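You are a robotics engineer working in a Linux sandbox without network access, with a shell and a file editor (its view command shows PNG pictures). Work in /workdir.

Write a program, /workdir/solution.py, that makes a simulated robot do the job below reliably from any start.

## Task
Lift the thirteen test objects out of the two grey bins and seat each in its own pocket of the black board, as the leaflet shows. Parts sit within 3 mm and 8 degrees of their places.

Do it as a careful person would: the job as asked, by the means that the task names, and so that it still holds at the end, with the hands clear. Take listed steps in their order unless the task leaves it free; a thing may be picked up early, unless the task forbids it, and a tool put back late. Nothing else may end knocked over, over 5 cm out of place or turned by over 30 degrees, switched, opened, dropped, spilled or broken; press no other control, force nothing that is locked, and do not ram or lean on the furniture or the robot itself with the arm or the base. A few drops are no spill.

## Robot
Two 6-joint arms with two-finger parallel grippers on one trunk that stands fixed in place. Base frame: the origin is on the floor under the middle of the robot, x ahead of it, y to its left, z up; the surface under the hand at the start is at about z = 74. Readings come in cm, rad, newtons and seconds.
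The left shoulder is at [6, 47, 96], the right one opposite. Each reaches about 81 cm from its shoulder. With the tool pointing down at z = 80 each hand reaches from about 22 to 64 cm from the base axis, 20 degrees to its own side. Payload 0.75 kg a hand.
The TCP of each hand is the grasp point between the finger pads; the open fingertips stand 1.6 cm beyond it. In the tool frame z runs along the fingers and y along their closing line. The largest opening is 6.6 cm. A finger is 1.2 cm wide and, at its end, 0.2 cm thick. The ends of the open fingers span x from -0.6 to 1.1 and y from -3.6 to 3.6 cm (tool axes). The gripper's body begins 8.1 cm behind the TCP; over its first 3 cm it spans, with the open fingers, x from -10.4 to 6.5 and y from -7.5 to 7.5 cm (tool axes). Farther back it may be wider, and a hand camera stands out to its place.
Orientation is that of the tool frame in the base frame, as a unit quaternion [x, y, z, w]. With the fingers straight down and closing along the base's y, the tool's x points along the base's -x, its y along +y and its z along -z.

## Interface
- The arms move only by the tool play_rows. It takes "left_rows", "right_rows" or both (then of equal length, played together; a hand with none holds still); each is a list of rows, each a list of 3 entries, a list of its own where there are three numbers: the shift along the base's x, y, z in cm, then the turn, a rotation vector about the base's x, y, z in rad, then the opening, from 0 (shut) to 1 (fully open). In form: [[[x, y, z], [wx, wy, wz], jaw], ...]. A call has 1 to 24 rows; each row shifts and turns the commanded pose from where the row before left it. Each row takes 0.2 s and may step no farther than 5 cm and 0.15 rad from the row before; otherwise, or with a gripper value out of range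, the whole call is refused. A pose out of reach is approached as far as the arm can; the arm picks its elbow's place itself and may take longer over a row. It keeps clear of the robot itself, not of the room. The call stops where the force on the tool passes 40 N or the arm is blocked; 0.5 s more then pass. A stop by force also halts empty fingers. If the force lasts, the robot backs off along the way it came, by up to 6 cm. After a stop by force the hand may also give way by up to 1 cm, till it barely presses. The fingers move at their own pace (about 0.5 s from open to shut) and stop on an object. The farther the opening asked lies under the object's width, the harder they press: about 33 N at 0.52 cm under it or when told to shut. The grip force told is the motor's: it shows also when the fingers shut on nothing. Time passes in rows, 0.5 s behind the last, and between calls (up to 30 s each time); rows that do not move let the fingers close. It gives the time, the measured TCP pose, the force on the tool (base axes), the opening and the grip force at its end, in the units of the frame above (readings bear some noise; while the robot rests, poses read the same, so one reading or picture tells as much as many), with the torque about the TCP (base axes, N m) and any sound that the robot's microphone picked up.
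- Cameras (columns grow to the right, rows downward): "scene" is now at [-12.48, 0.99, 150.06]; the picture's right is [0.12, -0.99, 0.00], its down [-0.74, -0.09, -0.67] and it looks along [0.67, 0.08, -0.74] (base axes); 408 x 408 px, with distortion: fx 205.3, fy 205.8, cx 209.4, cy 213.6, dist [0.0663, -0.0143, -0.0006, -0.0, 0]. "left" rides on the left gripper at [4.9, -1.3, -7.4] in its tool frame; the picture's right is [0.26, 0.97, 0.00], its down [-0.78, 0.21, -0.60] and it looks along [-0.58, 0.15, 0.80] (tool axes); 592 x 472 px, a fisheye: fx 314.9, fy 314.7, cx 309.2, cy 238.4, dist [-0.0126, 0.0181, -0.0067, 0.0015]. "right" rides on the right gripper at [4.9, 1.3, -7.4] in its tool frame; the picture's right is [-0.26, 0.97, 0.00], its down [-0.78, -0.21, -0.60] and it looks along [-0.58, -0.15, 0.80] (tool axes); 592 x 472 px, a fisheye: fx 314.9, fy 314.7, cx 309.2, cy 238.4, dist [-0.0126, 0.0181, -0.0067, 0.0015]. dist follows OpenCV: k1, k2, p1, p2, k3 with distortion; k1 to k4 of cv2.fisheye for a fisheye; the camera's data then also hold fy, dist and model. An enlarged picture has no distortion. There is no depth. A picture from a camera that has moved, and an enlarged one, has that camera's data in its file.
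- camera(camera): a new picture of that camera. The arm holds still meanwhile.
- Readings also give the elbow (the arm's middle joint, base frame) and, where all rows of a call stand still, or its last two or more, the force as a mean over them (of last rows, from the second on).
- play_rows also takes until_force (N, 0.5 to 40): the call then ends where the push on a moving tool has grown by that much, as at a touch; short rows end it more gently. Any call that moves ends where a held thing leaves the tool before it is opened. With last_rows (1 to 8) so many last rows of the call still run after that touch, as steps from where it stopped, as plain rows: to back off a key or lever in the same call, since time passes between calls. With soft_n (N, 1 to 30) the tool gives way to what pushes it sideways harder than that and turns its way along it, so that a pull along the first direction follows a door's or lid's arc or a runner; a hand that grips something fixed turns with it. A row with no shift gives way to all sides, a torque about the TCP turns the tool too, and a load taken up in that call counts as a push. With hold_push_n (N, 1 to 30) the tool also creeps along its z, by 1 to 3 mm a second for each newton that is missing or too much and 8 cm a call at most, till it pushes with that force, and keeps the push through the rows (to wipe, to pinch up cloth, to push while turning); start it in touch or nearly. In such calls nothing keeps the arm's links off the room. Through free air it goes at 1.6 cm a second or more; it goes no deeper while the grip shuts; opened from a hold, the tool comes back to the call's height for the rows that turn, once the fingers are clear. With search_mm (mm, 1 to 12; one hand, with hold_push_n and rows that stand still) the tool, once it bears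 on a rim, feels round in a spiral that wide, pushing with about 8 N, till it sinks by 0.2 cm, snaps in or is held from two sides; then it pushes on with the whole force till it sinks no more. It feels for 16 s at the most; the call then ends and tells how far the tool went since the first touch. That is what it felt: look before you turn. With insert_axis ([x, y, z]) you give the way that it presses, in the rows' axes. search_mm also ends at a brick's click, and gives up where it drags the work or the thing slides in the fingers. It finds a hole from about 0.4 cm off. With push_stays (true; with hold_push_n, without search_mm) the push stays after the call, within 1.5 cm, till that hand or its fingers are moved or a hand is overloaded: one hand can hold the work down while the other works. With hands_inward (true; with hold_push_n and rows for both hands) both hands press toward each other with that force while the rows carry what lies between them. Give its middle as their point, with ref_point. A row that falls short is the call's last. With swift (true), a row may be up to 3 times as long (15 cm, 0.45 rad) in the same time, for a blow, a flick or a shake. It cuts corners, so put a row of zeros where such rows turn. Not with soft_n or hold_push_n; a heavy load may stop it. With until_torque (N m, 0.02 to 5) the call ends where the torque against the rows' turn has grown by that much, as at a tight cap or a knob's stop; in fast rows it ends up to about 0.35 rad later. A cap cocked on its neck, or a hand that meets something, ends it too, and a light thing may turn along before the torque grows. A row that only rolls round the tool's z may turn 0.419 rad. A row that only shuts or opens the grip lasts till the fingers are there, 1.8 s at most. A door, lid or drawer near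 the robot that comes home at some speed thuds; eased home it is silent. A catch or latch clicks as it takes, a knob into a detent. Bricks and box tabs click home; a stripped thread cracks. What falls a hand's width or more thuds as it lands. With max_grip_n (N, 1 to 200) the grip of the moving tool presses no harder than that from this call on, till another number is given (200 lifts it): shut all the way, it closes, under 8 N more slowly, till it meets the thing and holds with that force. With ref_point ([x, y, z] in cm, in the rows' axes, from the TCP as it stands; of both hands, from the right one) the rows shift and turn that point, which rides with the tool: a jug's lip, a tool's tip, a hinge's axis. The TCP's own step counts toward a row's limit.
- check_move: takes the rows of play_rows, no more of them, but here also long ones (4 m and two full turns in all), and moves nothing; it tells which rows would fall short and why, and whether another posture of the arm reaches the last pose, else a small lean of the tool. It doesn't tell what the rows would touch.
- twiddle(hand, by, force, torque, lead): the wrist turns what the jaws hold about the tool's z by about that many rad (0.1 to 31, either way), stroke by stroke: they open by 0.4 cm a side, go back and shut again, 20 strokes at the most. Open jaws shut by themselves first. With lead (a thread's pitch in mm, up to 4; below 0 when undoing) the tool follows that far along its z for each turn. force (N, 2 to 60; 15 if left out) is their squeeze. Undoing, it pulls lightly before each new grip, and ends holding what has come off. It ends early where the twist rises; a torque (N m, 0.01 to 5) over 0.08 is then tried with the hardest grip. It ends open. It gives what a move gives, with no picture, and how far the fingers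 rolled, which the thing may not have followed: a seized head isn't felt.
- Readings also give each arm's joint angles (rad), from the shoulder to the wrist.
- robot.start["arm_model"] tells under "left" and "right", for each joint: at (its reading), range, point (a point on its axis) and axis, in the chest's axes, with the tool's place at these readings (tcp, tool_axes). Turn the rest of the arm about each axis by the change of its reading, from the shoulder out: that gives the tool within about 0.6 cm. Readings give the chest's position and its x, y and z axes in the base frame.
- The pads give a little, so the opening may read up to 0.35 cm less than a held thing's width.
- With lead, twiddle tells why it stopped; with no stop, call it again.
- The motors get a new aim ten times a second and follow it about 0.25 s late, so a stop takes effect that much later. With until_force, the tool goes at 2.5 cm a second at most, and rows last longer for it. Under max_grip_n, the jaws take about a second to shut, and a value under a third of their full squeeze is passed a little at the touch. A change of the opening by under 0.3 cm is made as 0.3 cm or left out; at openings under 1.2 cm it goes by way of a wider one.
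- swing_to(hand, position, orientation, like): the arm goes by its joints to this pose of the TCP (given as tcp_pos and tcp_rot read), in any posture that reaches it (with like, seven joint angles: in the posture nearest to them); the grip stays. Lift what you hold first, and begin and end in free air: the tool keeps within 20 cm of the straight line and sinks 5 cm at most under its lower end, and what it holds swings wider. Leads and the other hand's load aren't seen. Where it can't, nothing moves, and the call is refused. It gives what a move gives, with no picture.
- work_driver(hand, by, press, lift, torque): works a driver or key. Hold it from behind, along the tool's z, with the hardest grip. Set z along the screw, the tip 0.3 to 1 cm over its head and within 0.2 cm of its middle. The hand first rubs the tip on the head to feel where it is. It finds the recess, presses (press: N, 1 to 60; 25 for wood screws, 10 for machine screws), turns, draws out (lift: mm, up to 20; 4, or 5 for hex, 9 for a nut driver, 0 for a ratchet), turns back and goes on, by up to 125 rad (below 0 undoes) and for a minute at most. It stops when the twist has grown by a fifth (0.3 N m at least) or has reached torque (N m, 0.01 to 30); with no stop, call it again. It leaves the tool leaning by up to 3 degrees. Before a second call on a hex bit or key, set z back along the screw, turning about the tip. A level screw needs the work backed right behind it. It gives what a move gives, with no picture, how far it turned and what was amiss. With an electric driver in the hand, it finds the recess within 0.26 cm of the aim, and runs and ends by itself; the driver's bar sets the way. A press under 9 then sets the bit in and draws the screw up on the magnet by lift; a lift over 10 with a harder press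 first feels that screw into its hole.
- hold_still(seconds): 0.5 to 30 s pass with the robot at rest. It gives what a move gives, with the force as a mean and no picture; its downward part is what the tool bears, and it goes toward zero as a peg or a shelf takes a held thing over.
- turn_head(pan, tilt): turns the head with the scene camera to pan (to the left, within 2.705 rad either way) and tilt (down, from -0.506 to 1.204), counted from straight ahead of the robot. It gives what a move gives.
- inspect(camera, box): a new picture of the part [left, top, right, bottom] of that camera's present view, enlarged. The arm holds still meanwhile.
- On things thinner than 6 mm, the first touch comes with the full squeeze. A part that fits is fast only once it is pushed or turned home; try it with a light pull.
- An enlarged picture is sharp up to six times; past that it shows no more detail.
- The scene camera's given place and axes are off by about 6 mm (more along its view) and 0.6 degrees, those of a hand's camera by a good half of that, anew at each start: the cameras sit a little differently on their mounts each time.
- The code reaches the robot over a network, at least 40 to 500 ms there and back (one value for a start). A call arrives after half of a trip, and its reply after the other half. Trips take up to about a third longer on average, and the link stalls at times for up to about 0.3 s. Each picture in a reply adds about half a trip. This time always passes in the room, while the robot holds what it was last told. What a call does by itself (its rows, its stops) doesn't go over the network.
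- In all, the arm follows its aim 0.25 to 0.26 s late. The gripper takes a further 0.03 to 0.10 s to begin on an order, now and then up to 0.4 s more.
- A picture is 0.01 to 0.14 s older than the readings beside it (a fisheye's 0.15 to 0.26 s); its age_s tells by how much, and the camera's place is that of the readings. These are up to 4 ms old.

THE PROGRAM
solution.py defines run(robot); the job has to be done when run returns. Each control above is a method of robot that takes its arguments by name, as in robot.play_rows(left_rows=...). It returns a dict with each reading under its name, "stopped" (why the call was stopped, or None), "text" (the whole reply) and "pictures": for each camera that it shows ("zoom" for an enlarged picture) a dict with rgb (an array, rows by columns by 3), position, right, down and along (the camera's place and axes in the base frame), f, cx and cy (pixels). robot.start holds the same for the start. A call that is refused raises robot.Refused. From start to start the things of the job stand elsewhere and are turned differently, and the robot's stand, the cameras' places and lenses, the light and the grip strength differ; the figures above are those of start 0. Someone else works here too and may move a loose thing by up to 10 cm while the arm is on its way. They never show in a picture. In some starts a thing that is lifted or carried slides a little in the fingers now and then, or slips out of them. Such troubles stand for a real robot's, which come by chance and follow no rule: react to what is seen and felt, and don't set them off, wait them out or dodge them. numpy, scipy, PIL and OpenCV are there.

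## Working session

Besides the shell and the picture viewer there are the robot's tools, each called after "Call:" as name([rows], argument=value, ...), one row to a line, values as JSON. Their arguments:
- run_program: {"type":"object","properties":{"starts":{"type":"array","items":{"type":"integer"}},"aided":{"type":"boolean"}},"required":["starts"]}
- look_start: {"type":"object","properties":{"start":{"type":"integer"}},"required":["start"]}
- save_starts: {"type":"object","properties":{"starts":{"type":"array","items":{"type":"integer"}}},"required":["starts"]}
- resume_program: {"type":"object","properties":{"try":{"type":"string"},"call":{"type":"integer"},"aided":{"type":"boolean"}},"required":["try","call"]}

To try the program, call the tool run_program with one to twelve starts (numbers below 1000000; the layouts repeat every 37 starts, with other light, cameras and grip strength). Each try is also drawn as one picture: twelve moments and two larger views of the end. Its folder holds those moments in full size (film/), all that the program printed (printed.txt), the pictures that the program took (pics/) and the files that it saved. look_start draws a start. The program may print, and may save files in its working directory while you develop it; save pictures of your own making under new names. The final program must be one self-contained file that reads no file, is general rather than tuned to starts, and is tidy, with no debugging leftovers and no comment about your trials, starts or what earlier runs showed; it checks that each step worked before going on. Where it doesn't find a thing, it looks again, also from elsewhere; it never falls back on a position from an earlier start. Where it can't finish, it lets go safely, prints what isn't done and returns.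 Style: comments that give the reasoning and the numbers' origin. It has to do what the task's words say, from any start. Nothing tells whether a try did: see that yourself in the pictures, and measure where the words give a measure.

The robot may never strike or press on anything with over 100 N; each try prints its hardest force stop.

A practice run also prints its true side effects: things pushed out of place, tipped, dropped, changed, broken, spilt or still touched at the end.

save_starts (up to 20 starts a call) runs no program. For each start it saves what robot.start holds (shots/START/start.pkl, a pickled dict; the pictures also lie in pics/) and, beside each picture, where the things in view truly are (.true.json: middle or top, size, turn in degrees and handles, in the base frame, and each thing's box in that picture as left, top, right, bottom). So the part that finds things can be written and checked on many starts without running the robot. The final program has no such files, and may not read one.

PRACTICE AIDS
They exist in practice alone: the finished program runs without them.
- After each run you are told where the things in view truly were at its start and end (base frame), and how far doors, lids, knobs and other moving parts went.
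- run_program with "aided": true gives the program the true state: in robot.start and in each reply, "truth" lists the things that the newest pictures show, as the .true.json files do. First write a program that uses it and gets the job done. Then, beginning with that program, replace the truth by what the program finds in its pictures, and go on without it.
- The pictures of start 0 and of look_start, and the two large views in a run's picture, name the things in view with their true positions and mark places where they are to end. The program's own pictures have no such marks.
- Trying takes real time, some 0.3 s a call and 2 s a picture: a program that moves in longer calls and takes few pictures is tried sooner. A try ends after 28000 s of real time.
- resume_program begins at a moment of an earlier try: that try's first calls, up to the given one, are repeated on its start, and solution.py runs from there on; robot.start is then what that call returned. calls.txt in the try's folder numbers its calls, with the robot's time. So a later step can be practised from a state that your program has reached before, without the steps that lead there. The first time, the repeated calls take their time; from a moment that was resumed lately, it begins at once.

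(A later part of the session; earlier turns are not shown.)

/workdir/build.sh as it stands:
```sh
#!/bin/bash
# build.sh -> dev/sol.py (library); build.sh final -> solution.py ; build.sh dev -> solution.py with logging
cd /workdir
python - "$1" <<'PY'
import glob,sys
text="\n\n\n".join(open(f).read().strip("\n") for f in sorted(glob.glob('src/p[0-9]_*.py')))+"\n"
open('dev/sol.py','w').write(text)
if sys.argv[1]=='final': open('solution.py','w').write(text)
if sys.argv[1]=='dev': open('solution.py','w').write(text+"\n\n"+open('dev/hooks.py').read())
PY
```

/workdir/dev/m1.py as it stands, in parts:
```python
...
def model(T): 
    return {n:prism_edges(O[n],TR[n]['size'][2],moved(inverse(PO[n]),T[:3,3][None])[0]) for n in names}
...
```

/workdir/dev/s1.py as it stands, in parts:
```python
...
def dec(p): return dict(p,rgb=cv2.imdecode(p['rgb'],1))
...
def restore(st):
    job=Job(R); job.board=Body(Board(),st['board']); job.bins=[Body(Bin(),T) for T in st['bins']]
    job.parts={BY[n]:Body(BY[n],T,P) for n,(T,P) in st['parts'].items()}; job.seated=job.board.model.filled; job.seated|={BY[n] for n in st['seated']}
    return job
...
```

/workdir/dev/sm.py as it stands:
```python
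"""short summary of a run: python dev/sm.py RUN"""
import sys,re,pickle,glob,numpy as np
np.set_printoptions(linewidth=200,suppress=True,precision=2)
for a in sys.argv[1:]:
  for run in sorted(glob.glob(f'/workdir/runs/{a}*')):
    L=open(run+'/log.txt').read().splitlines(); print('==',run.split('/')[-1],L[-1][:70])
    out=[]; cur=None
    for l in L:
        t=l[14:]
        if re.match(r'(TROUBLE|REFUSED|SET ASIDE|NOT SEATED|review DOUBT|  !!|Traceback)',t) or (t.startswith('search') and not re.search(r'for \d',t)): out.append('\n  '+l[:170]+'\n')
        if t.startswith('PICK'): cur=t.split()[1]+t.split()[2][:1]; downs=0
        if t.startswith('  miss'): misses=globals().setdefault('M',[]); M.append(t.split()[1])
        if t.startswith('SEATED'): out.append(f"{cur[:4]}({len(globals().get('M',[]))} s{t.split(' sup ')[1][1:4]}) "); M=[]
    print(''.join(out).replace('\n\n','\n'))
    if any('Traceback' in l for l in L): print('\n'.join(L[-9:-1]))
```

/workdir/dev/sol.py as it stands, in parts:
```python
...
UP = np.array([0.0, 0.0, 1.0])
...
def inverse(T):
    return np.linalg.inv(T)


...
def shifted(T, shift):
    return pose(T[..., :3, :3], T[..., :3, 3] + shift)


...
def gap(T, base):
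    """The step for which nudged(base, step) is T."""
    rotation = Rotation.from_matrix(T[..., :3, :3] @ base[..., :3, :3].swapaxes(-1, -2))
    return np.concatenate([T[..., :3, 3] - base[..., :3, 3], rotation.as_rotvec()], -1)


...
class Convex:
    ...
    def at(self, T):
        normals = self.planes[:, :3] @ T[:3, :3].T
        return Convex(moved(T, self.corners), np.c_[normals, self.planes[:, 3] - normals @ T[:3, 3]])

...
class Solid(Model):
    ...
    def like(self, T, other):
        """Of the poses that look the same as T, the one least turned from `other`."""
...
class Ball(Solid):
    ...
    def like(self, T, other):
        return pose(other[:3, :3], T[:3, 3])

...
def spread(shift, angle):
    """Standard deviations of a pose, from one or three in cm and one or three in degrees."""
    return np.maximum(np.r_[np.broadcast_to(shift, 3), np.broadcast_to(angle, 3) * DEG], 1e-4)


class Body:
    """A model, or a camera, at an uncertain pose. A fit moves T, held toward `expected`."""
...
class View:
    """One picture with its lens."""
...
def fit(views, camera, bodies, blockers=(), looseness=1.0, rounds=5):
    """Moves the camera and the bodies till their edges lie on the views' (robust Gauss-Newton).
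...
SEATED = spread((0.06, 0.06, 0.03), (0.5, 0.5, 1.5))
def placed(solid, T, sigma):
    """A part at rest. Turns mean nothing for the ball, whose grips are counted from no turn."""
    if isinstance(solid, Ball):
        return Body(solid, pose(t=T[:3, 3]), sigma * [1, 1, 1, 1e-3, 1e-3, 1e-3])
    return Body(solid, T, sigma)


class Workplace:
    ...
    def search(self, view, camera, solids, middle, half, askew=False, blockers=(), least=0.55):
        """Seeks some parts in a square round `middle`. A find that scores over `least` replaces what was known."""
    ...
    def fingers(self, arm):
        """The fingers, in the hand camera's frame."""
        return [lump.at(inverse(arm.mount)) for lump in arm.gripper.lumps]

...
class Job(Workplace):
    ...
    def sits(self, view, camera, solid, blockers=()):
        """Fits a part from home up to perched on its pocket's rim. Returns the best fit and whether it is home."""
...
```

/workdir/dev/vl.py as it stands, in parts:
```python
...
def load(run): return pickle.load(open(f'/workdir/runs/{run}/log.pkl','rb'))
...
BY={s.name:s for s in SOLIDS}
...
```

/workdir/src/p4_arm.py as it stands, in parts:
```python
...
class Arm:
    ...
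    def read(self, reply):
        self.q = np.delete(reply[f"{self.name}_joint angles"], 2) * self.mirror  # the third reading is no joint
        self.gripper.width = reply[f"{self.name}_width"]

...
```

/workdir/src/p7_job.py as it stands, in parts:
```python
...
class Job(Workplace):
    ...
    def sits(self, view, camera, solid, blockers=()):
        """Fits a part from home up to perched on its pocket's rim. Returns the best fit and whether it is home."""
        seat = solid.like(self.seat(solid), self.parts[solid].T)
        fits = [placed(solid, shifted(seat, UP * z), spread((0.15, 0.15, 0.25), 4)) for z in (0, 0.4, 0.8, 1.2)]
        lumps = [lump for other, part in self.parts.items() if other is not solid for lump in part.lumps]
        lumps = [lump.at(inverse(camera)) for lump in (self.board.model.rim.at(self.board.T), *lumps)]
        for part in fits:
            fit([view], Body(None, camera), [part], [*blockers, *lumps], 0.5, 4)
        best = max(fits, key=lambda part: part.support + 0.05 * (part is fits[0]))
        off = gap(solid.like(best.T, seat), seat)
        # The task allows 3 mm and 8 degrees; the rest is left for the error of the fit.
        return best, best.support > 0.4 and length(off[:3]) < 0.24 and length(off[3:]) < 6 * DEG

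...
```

```bash
cd /workdir && python dev/sm.py 023
```

```text
== 023_start111 [ 455  996.5] END real 1638s in calls 1536s
oval(2 s.97) tria(2 s.93) smal(2 s.00) cros(3 s.96) test(4 s.00) wood(2 s.00) t-sh(2 s.97) 
  [ 286  631.9] search 99 0.6s for wooden spool ()  [] 13
  [ 286  631.9] TROUBLE the wooden spool isn't where it was
  [ 288  637.6] search 101 0.6s for wooden spool () False [('wooden s', [35.3, 6.4, 76.2], 1.0)] 13
wood(4 s.00) test(2 s.99) 
  [ 364  804.6] search 129 10.5s for rubber slab ()  [] 13
rubb(2 s.96) hexa(2 s.97) half(2 s.97) stee(2 s.96) 
== 023_start121 [ 519 1151.6] END real 1808s in calls 1660s
oval(4 s.96) tria(2 s.90) smal(3 s.00) cros(5 s.98) test(2 s.99) wood(3 s.92) t-sh(4 s.98) wood(2 s.00) test(5 s.00) rubb(3 s.91) hexa(2 s.93) half(2 s.73) stee(7 s.00) 
== 023_start23 [ 463 1053.1] END real 1653s in calls 1556s

  [  47  123.3] search 15 1.6s for oval block ()  [('oval blo', [30.8, 15.1, 75.5], 1.0)] 13
  [  47  123.3] TROUBLE the grip planned for the oval block no longer suits
oval(3 s.97) tria(3 s.95) smal(3 s.00) cros(3 s.98) test(2 s.99) wood(2 s.95) t-sh(3 s.85) wood(2 s.00) test(3 s.00) rubb(3 s.00) hexa(2 s.96) half(2 s.95) stee(3 s.00) 
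== 023_start24 [ 533 1172.5] END real 1810s in calls 1686s

  [  55  135.7]   !! play_rows stopped in row 13 (right hand): the held thing left the tool; the commanded pose is now the measured one {}
  [  55  135.7] TROUBLE the right arm was stopped: stopped in row 13 (right hand): the held thing left the tool; the commanded pose is now the measured one
  [  62  158.8] search 18 0.4s for oval block () False [] 12
  [  62  158.8] search 19 3.9s for oval block () True [] 12
  [  65  172.7] search 20 0.3s for oval block (False,)  [('oval blo', [42.1, -3.5, 75.5], 1.0)] 13
oval(5 s.95) tria(2 s.94) smal(4 s.00) cros(2 s.98) test(3 s.99) wood(3 s.89) t-sh(2 s.98) wood(2 s.00) test(2 s.98) 
  [ 406  921.2] search 143 12.4s for rubber slab ()  [('rubber s', [59.3, -35.6, 75.8], 1.0)] 13
rubb(4 s.00) hexa(6 s.96) half(2 s.63) 
  [ 506 1121.3] NOT SEATED steel cylinder sup 0.98 off [-0.03  0.01 -0.31  5.59  2.76 -0.  ] 
  [ 508 1126.6] NOT SEATED steel cylinder sup 1.00 off [-0.04  0.01 -0.32  3.36  4.81 -0.  ] 
stee(5 s.00) 
== 023_start25 [ 462  999.4] END real 1566s in calls 1471s

  [  23   59.5] search 8 0.8s for oval block ()  [] 13
oval(3 s.90) tria(3 s.96) smal(2 s.00) cros(2 s.92) test(2 s.86) wood(2 s.78) t-sh(2 s.92) wood(2 s.00) test(2 s.00) rubb(2 s.94) hexa(2 s.93) half(2 s.97) stee(2 s.96) 
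== 023_start26 [ 449  950.7] END real 1597s in calls 1492s

  [   8    5.7] search 3 0.4s for steel cylinder ()  [('steel cy', [48.8, 27.9, 76.8], 1.0)] 13
oval(2 s.97) tria(2 s.94) smal(3 s.00) cros(2 s.96) test(2 s.99) wood(3 s.94) t-sh(2 s.96) wood(2 s.00) test(4 s.00) 
  [ 361  768.8] search 126 13.2s for rubber slab ()  [('rubber s', [57.5, -31.6, 75.8], 1.0)] 13
rubb(2 s.00) hexa(2 s.86) half(2 s.86) stee(2 s.91) 
```

View /workdir/runs/023_start121/film.png

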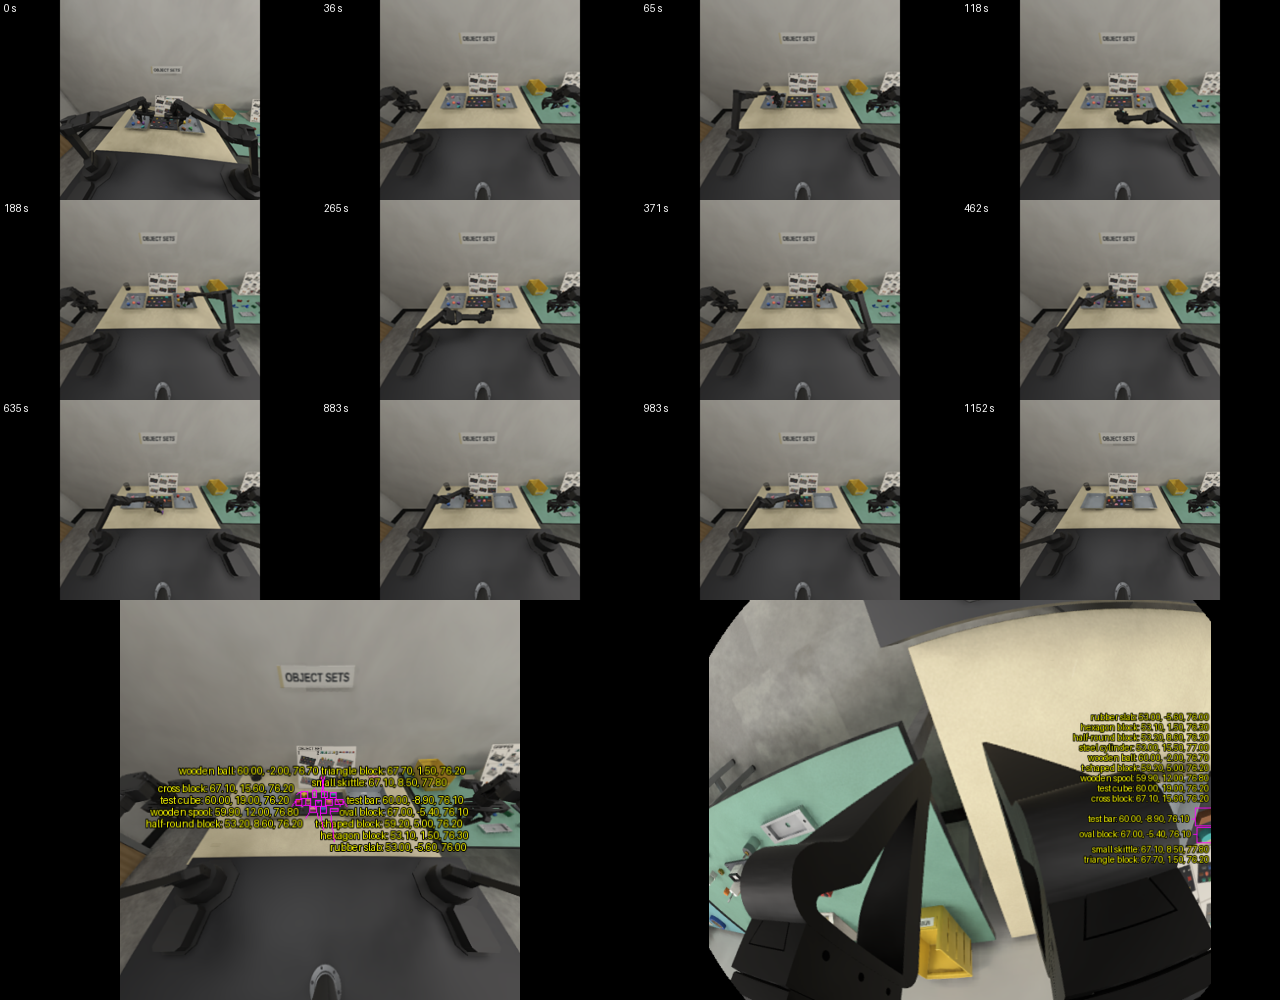

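```bash
cd /workdir/dev && sed -n '/1121.3\] NOT SEATED/,$p' ../runs/023_start24/log.txt | grep -E "PICK|jaw|SEATED|miss" | cut -c1-140 | head -12; cat > v6.py <<'EOF'
"""seat checks: support of a tight home fit against the loose ones"""
from s1 import *
import glob,re,collections
res=collections.defaultdict(list)
for run in sorted(g for a in sys.argv[1:] for g in glob.glob(f'/workdir/runs/{a}*')):
    D={d['n']:d for d in pickle.load(open(f'{run}/data.pkl','rb')) if d['kind']=='look'}; n=None
    for l in open(f'{run}/log.txt'):
        m=re.search(r'  look (\d+)',l)
        if m: n=int(m[1])
        m=re.search(r'\] (NOT )?SEATED (.*) sup',l)
        if not m: continue
        s=BY[m[2]]; d=D[n]; job=restore(d['state']); arm=job.arms[d['arm']=='right']; arm.mount=d['mount']; arm.gripper.width=d['width']
        v=View(dec(d['pic'])); cam=d['after']@d['mount']; bl=job.fingers(arm)
        best,home=job.sits(v,cam,s,bl)
        seat=s.like(job.seat(s),job.parts[s].T)
        lumps=[l.at(inverse(cam)) for l in (job.board.model.rim.at(job.board.T),*[l for o,p in job.parts.items() if o is not s for l in p.lumps])]
        def tight(T):
            b=placed(s,T,SEATED); fit([v],Body(None,cam),[b],[*bl,*lumps],1,4); return b
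        b=tight(seat); up=[tight(shifted(seat,-UP*z)).support for z in (0.3,0.5,1.0)]
        res[s.name].append([b.support-best.support]+[u-best.support for u in up])
        if not home or b.support<best.support-0.1: print(run[-8:],n,s.name,home,f'best {best.support:.2f} tight {b.support:.2f}',(gap(s.like(b.T,seat),seat)*[1,1,1,57,57,57]).round(2))
for k,r in res.items(): r=np.array(r); print('%-8s'%k[:8],'home min/med',r[:,0].min().round(2),np.median(r[:,0]).round(2),'| if 3,5,10 mm high: max',r[:,1:].max(0).round(2),'med',np.median(r[:,1:],0).round(2))
EOF
python v6.py 020 022 023
```

```text
[ 506 1121.3] NOT SEATED steel cylinder sup 0.98 off [-0.03  0.01 -0.31  5.59  2.76 -0.  ] 
[ 506 1121.3] PICK steel cylinder cost 0.0 w 2.0 left at [48.41 15.61 78.73] lean 4 q [-0.64  0.77  1.31 -0.02  0.98  0.52] spare 8.9
[ 508 1126.6] NOT SEATED steel cylinder sup 1.00 off [-0.04  0.01 -0.32  3.36  4.81 -0.  ] 
[ 515 1139.3]   jaw l 0.00 -> 1.92 grip 21.9
[ 523 1152.8]   miss 0.24 up 1.40 [ 0.13 -0.18  1.4  -0.22 -0.34  0.  ]
[ 525 1155.4]   miss 0.08 up 1.14 [-0.05 -0.06  1.14 -0.03 -0.09  0.  ]
[ 527 1158.4]   miss 0.01 up -0.05 [-0.01  0.01 -0.05  0.02  0.03 -0.  ]
[ 528 1160.2]   jaw l 3.02 -> 3.03 grip 0.1
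[ 530 1163.5] SEATED steel cylinder sup 1.00 off [-0.04  0.01 -0.11 -0.17  0.62 -0.  ] 
_start12 75 test bar True best 0.98 tight 0.87 [ 0.   -0.08 -0.03  0.06 -0.09 -0.35]
_start12 152 rubber slab False best 0.94 tight 0.39 [ 0.    0.05  0.01 -0.09  0.1  -2.23]
_start12 153 rubber slab False best 0.86 tight 0.45 [ 0.02  0.05  0.   -0.07  0.02 -1.78]
_start14 137 rubber slab True best 0.99 tight 0.80 [-0.08 -0.03 -0.01 -0.14 -0.26 -0.3 ]
_start14 155 half-round block False best 0.82 tight 0.76 [-0.04  0.08 -0.01  0.06 -0.17  0.  ]
_start15 131 rubber slab True best 0.99 tight 0.88 [-0.06  0.01 -0.02 -0.15 -0.01 -0.7 ]
_start16 140 half-round block True best 0.84 tight 0.71 [-0.03  0.03 -0.01  0.12  0.04  0.26]
_start17 87 wooden ball True best 0.75 tight 0.36 [-0.08  0.03 -0.    0.    0.    0.  ]
_start18 154 half-round block True best 0.90 tight 0.76 [-0.02  0.04 -0.01  0.19 -0.04  1.47]
_start20 174 steel cylinder False best 0.88 tight 0.92 [-0.01 -0.08  0.01  0.03 -0.04 -0.  ]
_start21 179 steel cylinder False best 0.86 tight 0.74 [-0.06 -0.03 -0.01  0.03  0.05 -0.  ]
_start24 184 steel cylinder False best 0.98 tight 0.87 [-0.04  0.   -0.02  0.2  -0.06 -0.  ]
_start24 185 steel cylinder False best 1.00 tight 0.91 [-0.04  0.01 -0.02  0.04  0.12 -0.  ]
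oval blo home min/med -0.05 -0.02 | if 3,5,10 mm high: max [-0.06 -0.42 -0.63] med [-0.42 -0.7  -0.74]
triangle home min/med -0.03 -0.0 | if 3,5,10 mm high: max [-0.33 -0.68 -0.72] med [-0.68 -0.73 -0.77]
small sk home min/med -0.02 0.0 | if 3,5,10 mm high: max [-0.16 -0.42 -0.56] med [-0.33 -0.47 -0.69]
cross bl home min/med -0.02 -0.01 | if 3,5,10 mm high: max [-0.23 -0.44 -0.5 ] med [-0.36 -0.59 -0.65]
test bar home min/med -0.1 -0.02 | if 3,5,10 mm high: max [-0.04 -0.2  -0.5 ] med [-0.18 -0.47 -0.74]
wooden b home min/med -0.39 -0.0 | if 3,5,10 mm high: max [-0.14 -0.34 -0.57] med [-0.63 -0.7  -0.81]
t-shaped home min/med -0.02 -0.01 | if 3,5,10 mm high: max [-0.13 -0.46 -0.54] med [-0.34 -0.54 -0.6 ]
wooden s home min/med 0.0 0.0 | if 3,5,10 mm high: max [-0.1  -0.37 -0.5 ] med [-0.22 -0.59 -0.59]
test cub home min/med -0.03 -0.01 | if 3,5,10 mm high: max [-0.02 -0.45 -0.45] med [-0.18 -0.51 -0.55]
rubber s home min/med -0.55 -0.01 | if 3,5,10 mm high: max [-0.06 -0.11 -0.23] med [-0.13 -0.19 -0.52]
hexagon  home min/med -0.04 -0.01 | if 3,5,10 mm high: max [-0.18 -0.41 -0.5 ] med [-0.42 -0.5  -0.56]
half-rou home min/med -0.14 -0.0 | if 3,5,10 mm high: max [-0.01 -0.18 -0.39] med [-0.22 -0.43 -0.57]
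steel cy home min/med -0.12 0.0 | if 3,5,10 mm high: max [ 0.   -0.17 -0.27] med [-0.02 -0.3  -0.41]
```

```bash
cd /workdir && python - <<'PY'
def patch(path, pairs):
    s = open(path).read()
    for old, new in pairs:
        assert s.count(old) == 1, (path, s.count(old), old)
        s = s.replace(old, new)
    open(path, 'w').write(s)
patch('src/p7_job.py', [
("""        fits = [placed(solid, shifted(seat, UP * z), spread((0.15, 0.15, 0.25), 4)) for z in (0, 0.4, 0.8, 1.2)]
""", """        fits = [placed(solid, seat, SEATED)]
        fits += [placed(solid, shifted(seat, UP * z), spread((0.15, 0.15, 0.25), 4)) for z in (0, 0.4, 0.8, 1.2)]
"""),
("""        best = max(fits, key=lambda part: part.support + 0.05 * (part is fits[0]))
""", """        # A fit that lies under the pocket's floor has mistaken its depth.
        possible = [part for part in fits if part is fits[0] or part.T[2, 3] > seat[2, 3] - 0.2]
        best = max(possible, key=lambda part: part.support + 0.05 * (part is fits[1]))
"""),
])
patch('src/p4_arm.py', [
("""f"the {self.name} arm was stopped: {reply['stopped'] or 'its part has slipped out'}\"""", """f"{self.name} arm: {reply['stopped'] or 'its part has slipped out'}\""""),
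])
PY
./build.sh; cd dev; cat > v7.py <<'EOF'
"""seat checks old/new, with the seat put lower than it is (a part that stands too high)"""
from s1 import *
import glob,re,collections,sol_022
res=collections.defaultdict(list)
for run in sorted(g for a in sys.argv[1:] for g in glob.glob(f'/workdir/runs/{a}*')):
    D={d['n']:d for d in pickle.load(open(f'{run}/data.pkl','rb')) if d['kind']=='look'}; n=None
    for l in open(f'{run}/log.txt'):
        m=re.search(r'  look (\d+)',l)
        if m: n=int(m[1])
        m=re.search(r'\] (NOT )?SEATED (.*) sup',l)
        if not m: continue
        s=BY[m[2]]; d=D[n]; job=restore(d['state']); arm=job.arms[d['arm']=='right']; arm.mount=d['mount']; arm.gripper.width=d['width']
        v=View(dec(d['pic'])); cam=d['after']@d['mount']; bl=job.fingers(arm); S=job.seat(s); row=[]
        for z in (0,0.35,0.6,1.1):
            job.seat=lambda s:shifted(S,-UP*z)
            best,home=job.sits(v,cam,s,bl); row.append(home)
            if z==0 and not home: print(run[-8:],n,s.name,best.support.round(2),(gap(s.like(best.T,S),S)*[1,1,1,57,57,57]).round(2))
        res[s.name].append(row)
for k,r in res.items(): print('%-8s'%k[:8],len(r),np.sum(r,0))
EOF
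python v7.py 020 023 > /tmp/a.txt & python v7.py 022 018; wait; cat /tmp/a.txt
```

```text
_start20 174 steel cylinder 0.88 [ 0.02 -0.17 -0.18  2.95  2.46 -0.  ]
oval blo 11 [11  2  0  0]
triangle 11 [11  0  0  0]
small sk 11 [11  0  0  0]
cross bl 11 [11  0  0  0]
test bar 11 [11  4  0  0]
wooden b 11 [11  0  0  0]
t-shaped 11 [11  0  0  0]
wooden s 11 [11  0  0  0]
test cub 11 [11  0  0  0]
rubber s 11 [11  5  0  0]
hexagon  11 [11  0  0  0]
half-rou 11 [11  2  0  0]
steel cy 12 [11  3  0  0]
_start12 152 rubber slab 0.94 [  0.     0.19   0.42 -11.94   0.38  -1.81]
_start12 153 rubber slab 0.86 [  0.03   0.25   0.27 -10.42  -1.03  -2.05]
_start14 155 half-round block 0.82 [-0.09  0.27  0.21  1.65 -0.06  2.21]
oval blo 12 [12  0  0  0]
triangle 12 [12  0  0  0]
small sk 12 [12  0  0  0]
cross bl 12 [12  0  0  0]
test bar 12 [12  5  0  0]
wooden b 11 [11  0  0  0]
t-shaped 12 [12  0  0  0]
wooden s 12 [12  0  0  0]
test cub 12 [12  1  0  0]
rubber s 14 [12  6  0  0]
hexagon  12 [12  0  0  0]
half-rou 13 [12  2  0  0]
steel cy 14 [14  7  0  0]
```

```bash
cd /workdir && ./build.sh && python - <<'PY'
import ast,re,collections
src=open('dev/sol.py').read(); t=ast.parse(src)
loads=collections.Counter()
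for n in ast.walk(t):
    if isinstance(n,ast.Name) and isinstance(n.ctx,ast.Load): loads[n.id]+=1
    if isinstance(n,ast.Attribute) and isinstance(n.ctx,ast.Load): loads[n.attr]+=1
for n in ast.walk(t):
    if isinstance(n,(ast.FunctionDef,ast.ClassDef)) and not loads[n.name] and not n.name.startswith('__'): print('unused def',n.name)
    if isinstance(n,ast.Attribute) and isinstance(n.ctx,ast.Store) and not loads[n.attr]: print('unused attr',n.attr,n.lineno)
    if isinstance(n,ast.Name) and isinstance(n.ctx,ast.Store) and not loads[n.id] and n.id!='_': print('unused name',n.id,n.lineno)
for f in ast.walk(t):
    if isinstance(f,ast.FunctionDef):
        L={n.id for n in ast.walk(f) if isinstance(n,ast.Name) and isinstance(n.ctx,ast.Load)}
        S={n.id for n in ast.walk(f) if isinstance(n,ast.Name) and isinstance(n.ctx,ast.Store)}|{a.arg for a in f.args.args}
        if S-L-{'_','self','cls'}: print('unused local',f.name,S-L-{'_','self','cls'})
print(len(src.splitlines()),'lines; max',max(map(len,src.splitlines())))
for i,l in enumerate(src.splitlines(),1):
    if re.search(r'(#|""").*\b(trials?|starts?|runs?|earlier|debug|tried|layout)\b',l): print(i,l.strip())
PY
grep -n "print\|open(\|import" dev/sol.py; sed -n '/^# The workplace/,/# The scene camera\./p' dev/sol.py
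```

```text
unused def run
1974 lines; max 120
101 """Outward normals of the sides of an anticlockwise outline; side i starts at corner i."""
323 """A lathe-turned solid. Its profile runs from foot to top as (radius, height above the foot).
703 """Mean edge strength under the samples, for many trial placings uv[trial, sample]."""
886 # An outline takes about a millisecond, so with many ways to lie only the edgiest cells are tried.
915 # Links (cm) and the kink in the upper arm (rad), as in robot.start["arm_model"].
1145 # Climbs start early, at a slope of 1 in 1, and there are no dips between two humps.
10:import copy
11:import itertools
13:import cv2
14:import numpy as np
15:from scipy.linalg import block_diag
16:from scipy.spatial import ConvexHull
17:from scipy.spatial.transform import Rotation
1972:        print(f"Not done: the {solid.name} isn't in its pocket" + (f" ({trouble})." if trouble else "."))
1974:        print("All thirteen parts are seated.")
# The workplace: what stands where, and the looks that tell it.
# ----------------------------------------------------------------------------------------------

# How far a part may be from where it was last seen: on a level floor, askew, and in its pocket's play.
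LEVEL = spread((0.15, 0.15, 0.02), (0.3, 0.3, 2))
ASKEW = spread(0.25, 4)
SEATED = spread((0.06, 0.06, 0.03), (0.5, 0.5, 1.5))


def placed(solid, T, sigma):
    """A part at rest. Turns mean nothing for the ball, whose grips are counted from no turn."""
    if isinstance(solid, Ball):
        return Body(solid, pose(t=T[:3, 3]), sigma * [1, 1, 1, 1e-3, 1e-3, 1e-3])
    return Body(solid, T, sigma)


class Workplace:
    """A right fit finds 0.7 to 1 of its edge samples and a wrong one mostly under half; hence the bounds on support."""

    def __init__(self, robot):
        self.robot, self.arms = robot, [Arm(robot, "left"), Arm(robot, "right")]
        self.board, self.bins, self.scene, self.wide = None, [], None, None
        self.parts = {}  # the parts that rest somewhere known, as Bodies
        self.seated = set()
        self.last_seen = {}  # where each missing part was
        self.mirages = []  # (solid, position) of finds that a closer look didn't bear out
        self.casts = {}  # each camera's colour cast

    def seat(self, solid):
        return self.board.T @ self.board.model.seat(solid)

    def bodies(self, without=()):
        return [self.board, *self.bins, *[part for solid, part in self.parts.items() if solid not in without]]

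    def terrain(self, without=()):
        if self.board is None:
            return Terrain([])
        floors = [Convex(np.vstack([at_height(box.model.floor, z) for z in (0, -1)])).at(box.T) for box in self.bins]
        # The leaflet leans back from at least 2 cm behind the board; this wedge takes it in wherever it stands.
        leaflet = Convex([(x, y, z) for x in (-38, 38) for y, z in ((12.5, -2), (27, 25), (35, 25), (35, -2))])
        lumps = [lump for body in self.bodies(without) for lump in body.lumps]
        return Terrain([*lumps, *floors, leaflet.at(self.board.T)])

    def lose(self, solid, position):
        self.parts.pop(solid, None)
        self.seated.discard(solid)
        self.last_seen[solid] = np.r_[position[:2], Board.TOP_Z]

    def tint(self, name, view, camera):
        """Gives a view its camera's colour cast, taken from the board and the bins, which are nearly neutral."""
        uv = view.pixels(camera, np.vstack([moved(body.T, at_height(grid((10, 1), (10, 1)), 0))
                                            for body in (self.board, *self.bins)]))
        if view.contains(uv).sum() > 200:
            self.casts[name] = np.median(view.chromas(uv[view.contains(uv)]), 0) - chroma((128, 131, 136))
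        view.white = self.casts.get(name, view.white)
        return view

    def search(self, view, camera, solids, middle, half, askew=False, blockers=(), least=0.55):
        """Seeks some parts in a square round `middle`. A find that scores over `least` replaces what was known."""
        step = 2.3 * length(middle - camera[:3, 3]) / view.f[0]  # 2.3 px, about what the edge maps bridge
        spots = at_height(grid((half, step), (half, step)) + middle[:2], TABLE_Z)
        for body, outline in [(self.board, self.board.model.outline)] + [(box, box.model.floor) for box in self.bins]:
            spots[inside(outline, moved(inverse(body.T), spots)), 2] = body.T[2, 3]
        sigma = spread(0.4, 8) if askew else spread((0.25, 0.25, 0.03), (0.5, 0.5, 6))
        sought = set(solids)

        def rank(body):
            """Of two finds that score alike, the one nearer to where the part was is the likelier."""
            return 0.01 * length(body.T[:3, 3] - self.last_seen.get(body.model, body.T[:3, 3])) - body.score

        def downs(solid):
            """A part that has never been seen is first sought upright, as the kit is set out."""
            return solid.slants() if askew else solid.downs if solid in self.last_seen else solid.downs[:1]

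        def believed(body):
            """There are many more ways to lie askew, and so more chance likenesses, which a higher score keeps out."""
            refuted = not blockers and any(solid is body.model and length(body.T[:3, 3] - spot) < 1.5
                                           for solid, spot in self.mirages)
            return body.score > least + 0.15 * askew and not refuted and self.has_room(body, sought, askew)

        # Coloured parts come first; what they explain can't then be taken for a grey one.
        for coloured in sorted({solid.coloured for solid in solids}, reverse=True):
            known = self.bodies(sought)
            rest = view if coloured else view.without(camera, known, blockers)
            lumps = [*blockers, *[lump for body in known[1:] for lump in body.lumps]]
            candidates = [body for solid in solids if solid.coloured == coloured
                          for body in find_part(solid, rest, camera, spots, downs(solid), sigma, lumps)]
            for body in sorted(candidates, key=rank):
                if body.model in sought and believed(body):
                    self.parts[body.model] = placed(body.model, body.T, ASKEW if askew else LEVEL)
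                    sought.discard(body.model)
        return not sought

    def has_room(self, part, without, askew):
        """Whether a part reaches no deeper into other things than a fit can be off; askew, it may dip into a pocket."""
        points = np.vstack([lump.centre + share * (lump.corners - lump.centre)
                            for lump in part.lumps for share in (0.3, 0.65, 1)])
        return all(lump.distance(points).min() > (-0.12 if body in self.bins and not askew else -0.5)
                   for body in self.bodies(without) if not (askew and body is self.board) for lump in body.lumps)

    # The scene camera.
```

```bash
cd /workdir && sed -i 's/"""Mean edge strength under the samples, for many trial placings uv\[trial, sample\]."""/"""Mean edge strength under the samples, for many placings uv[placing, sample]."""/' src/p3_vision.py && ./build.sh dev
```

```text
(no output)
```

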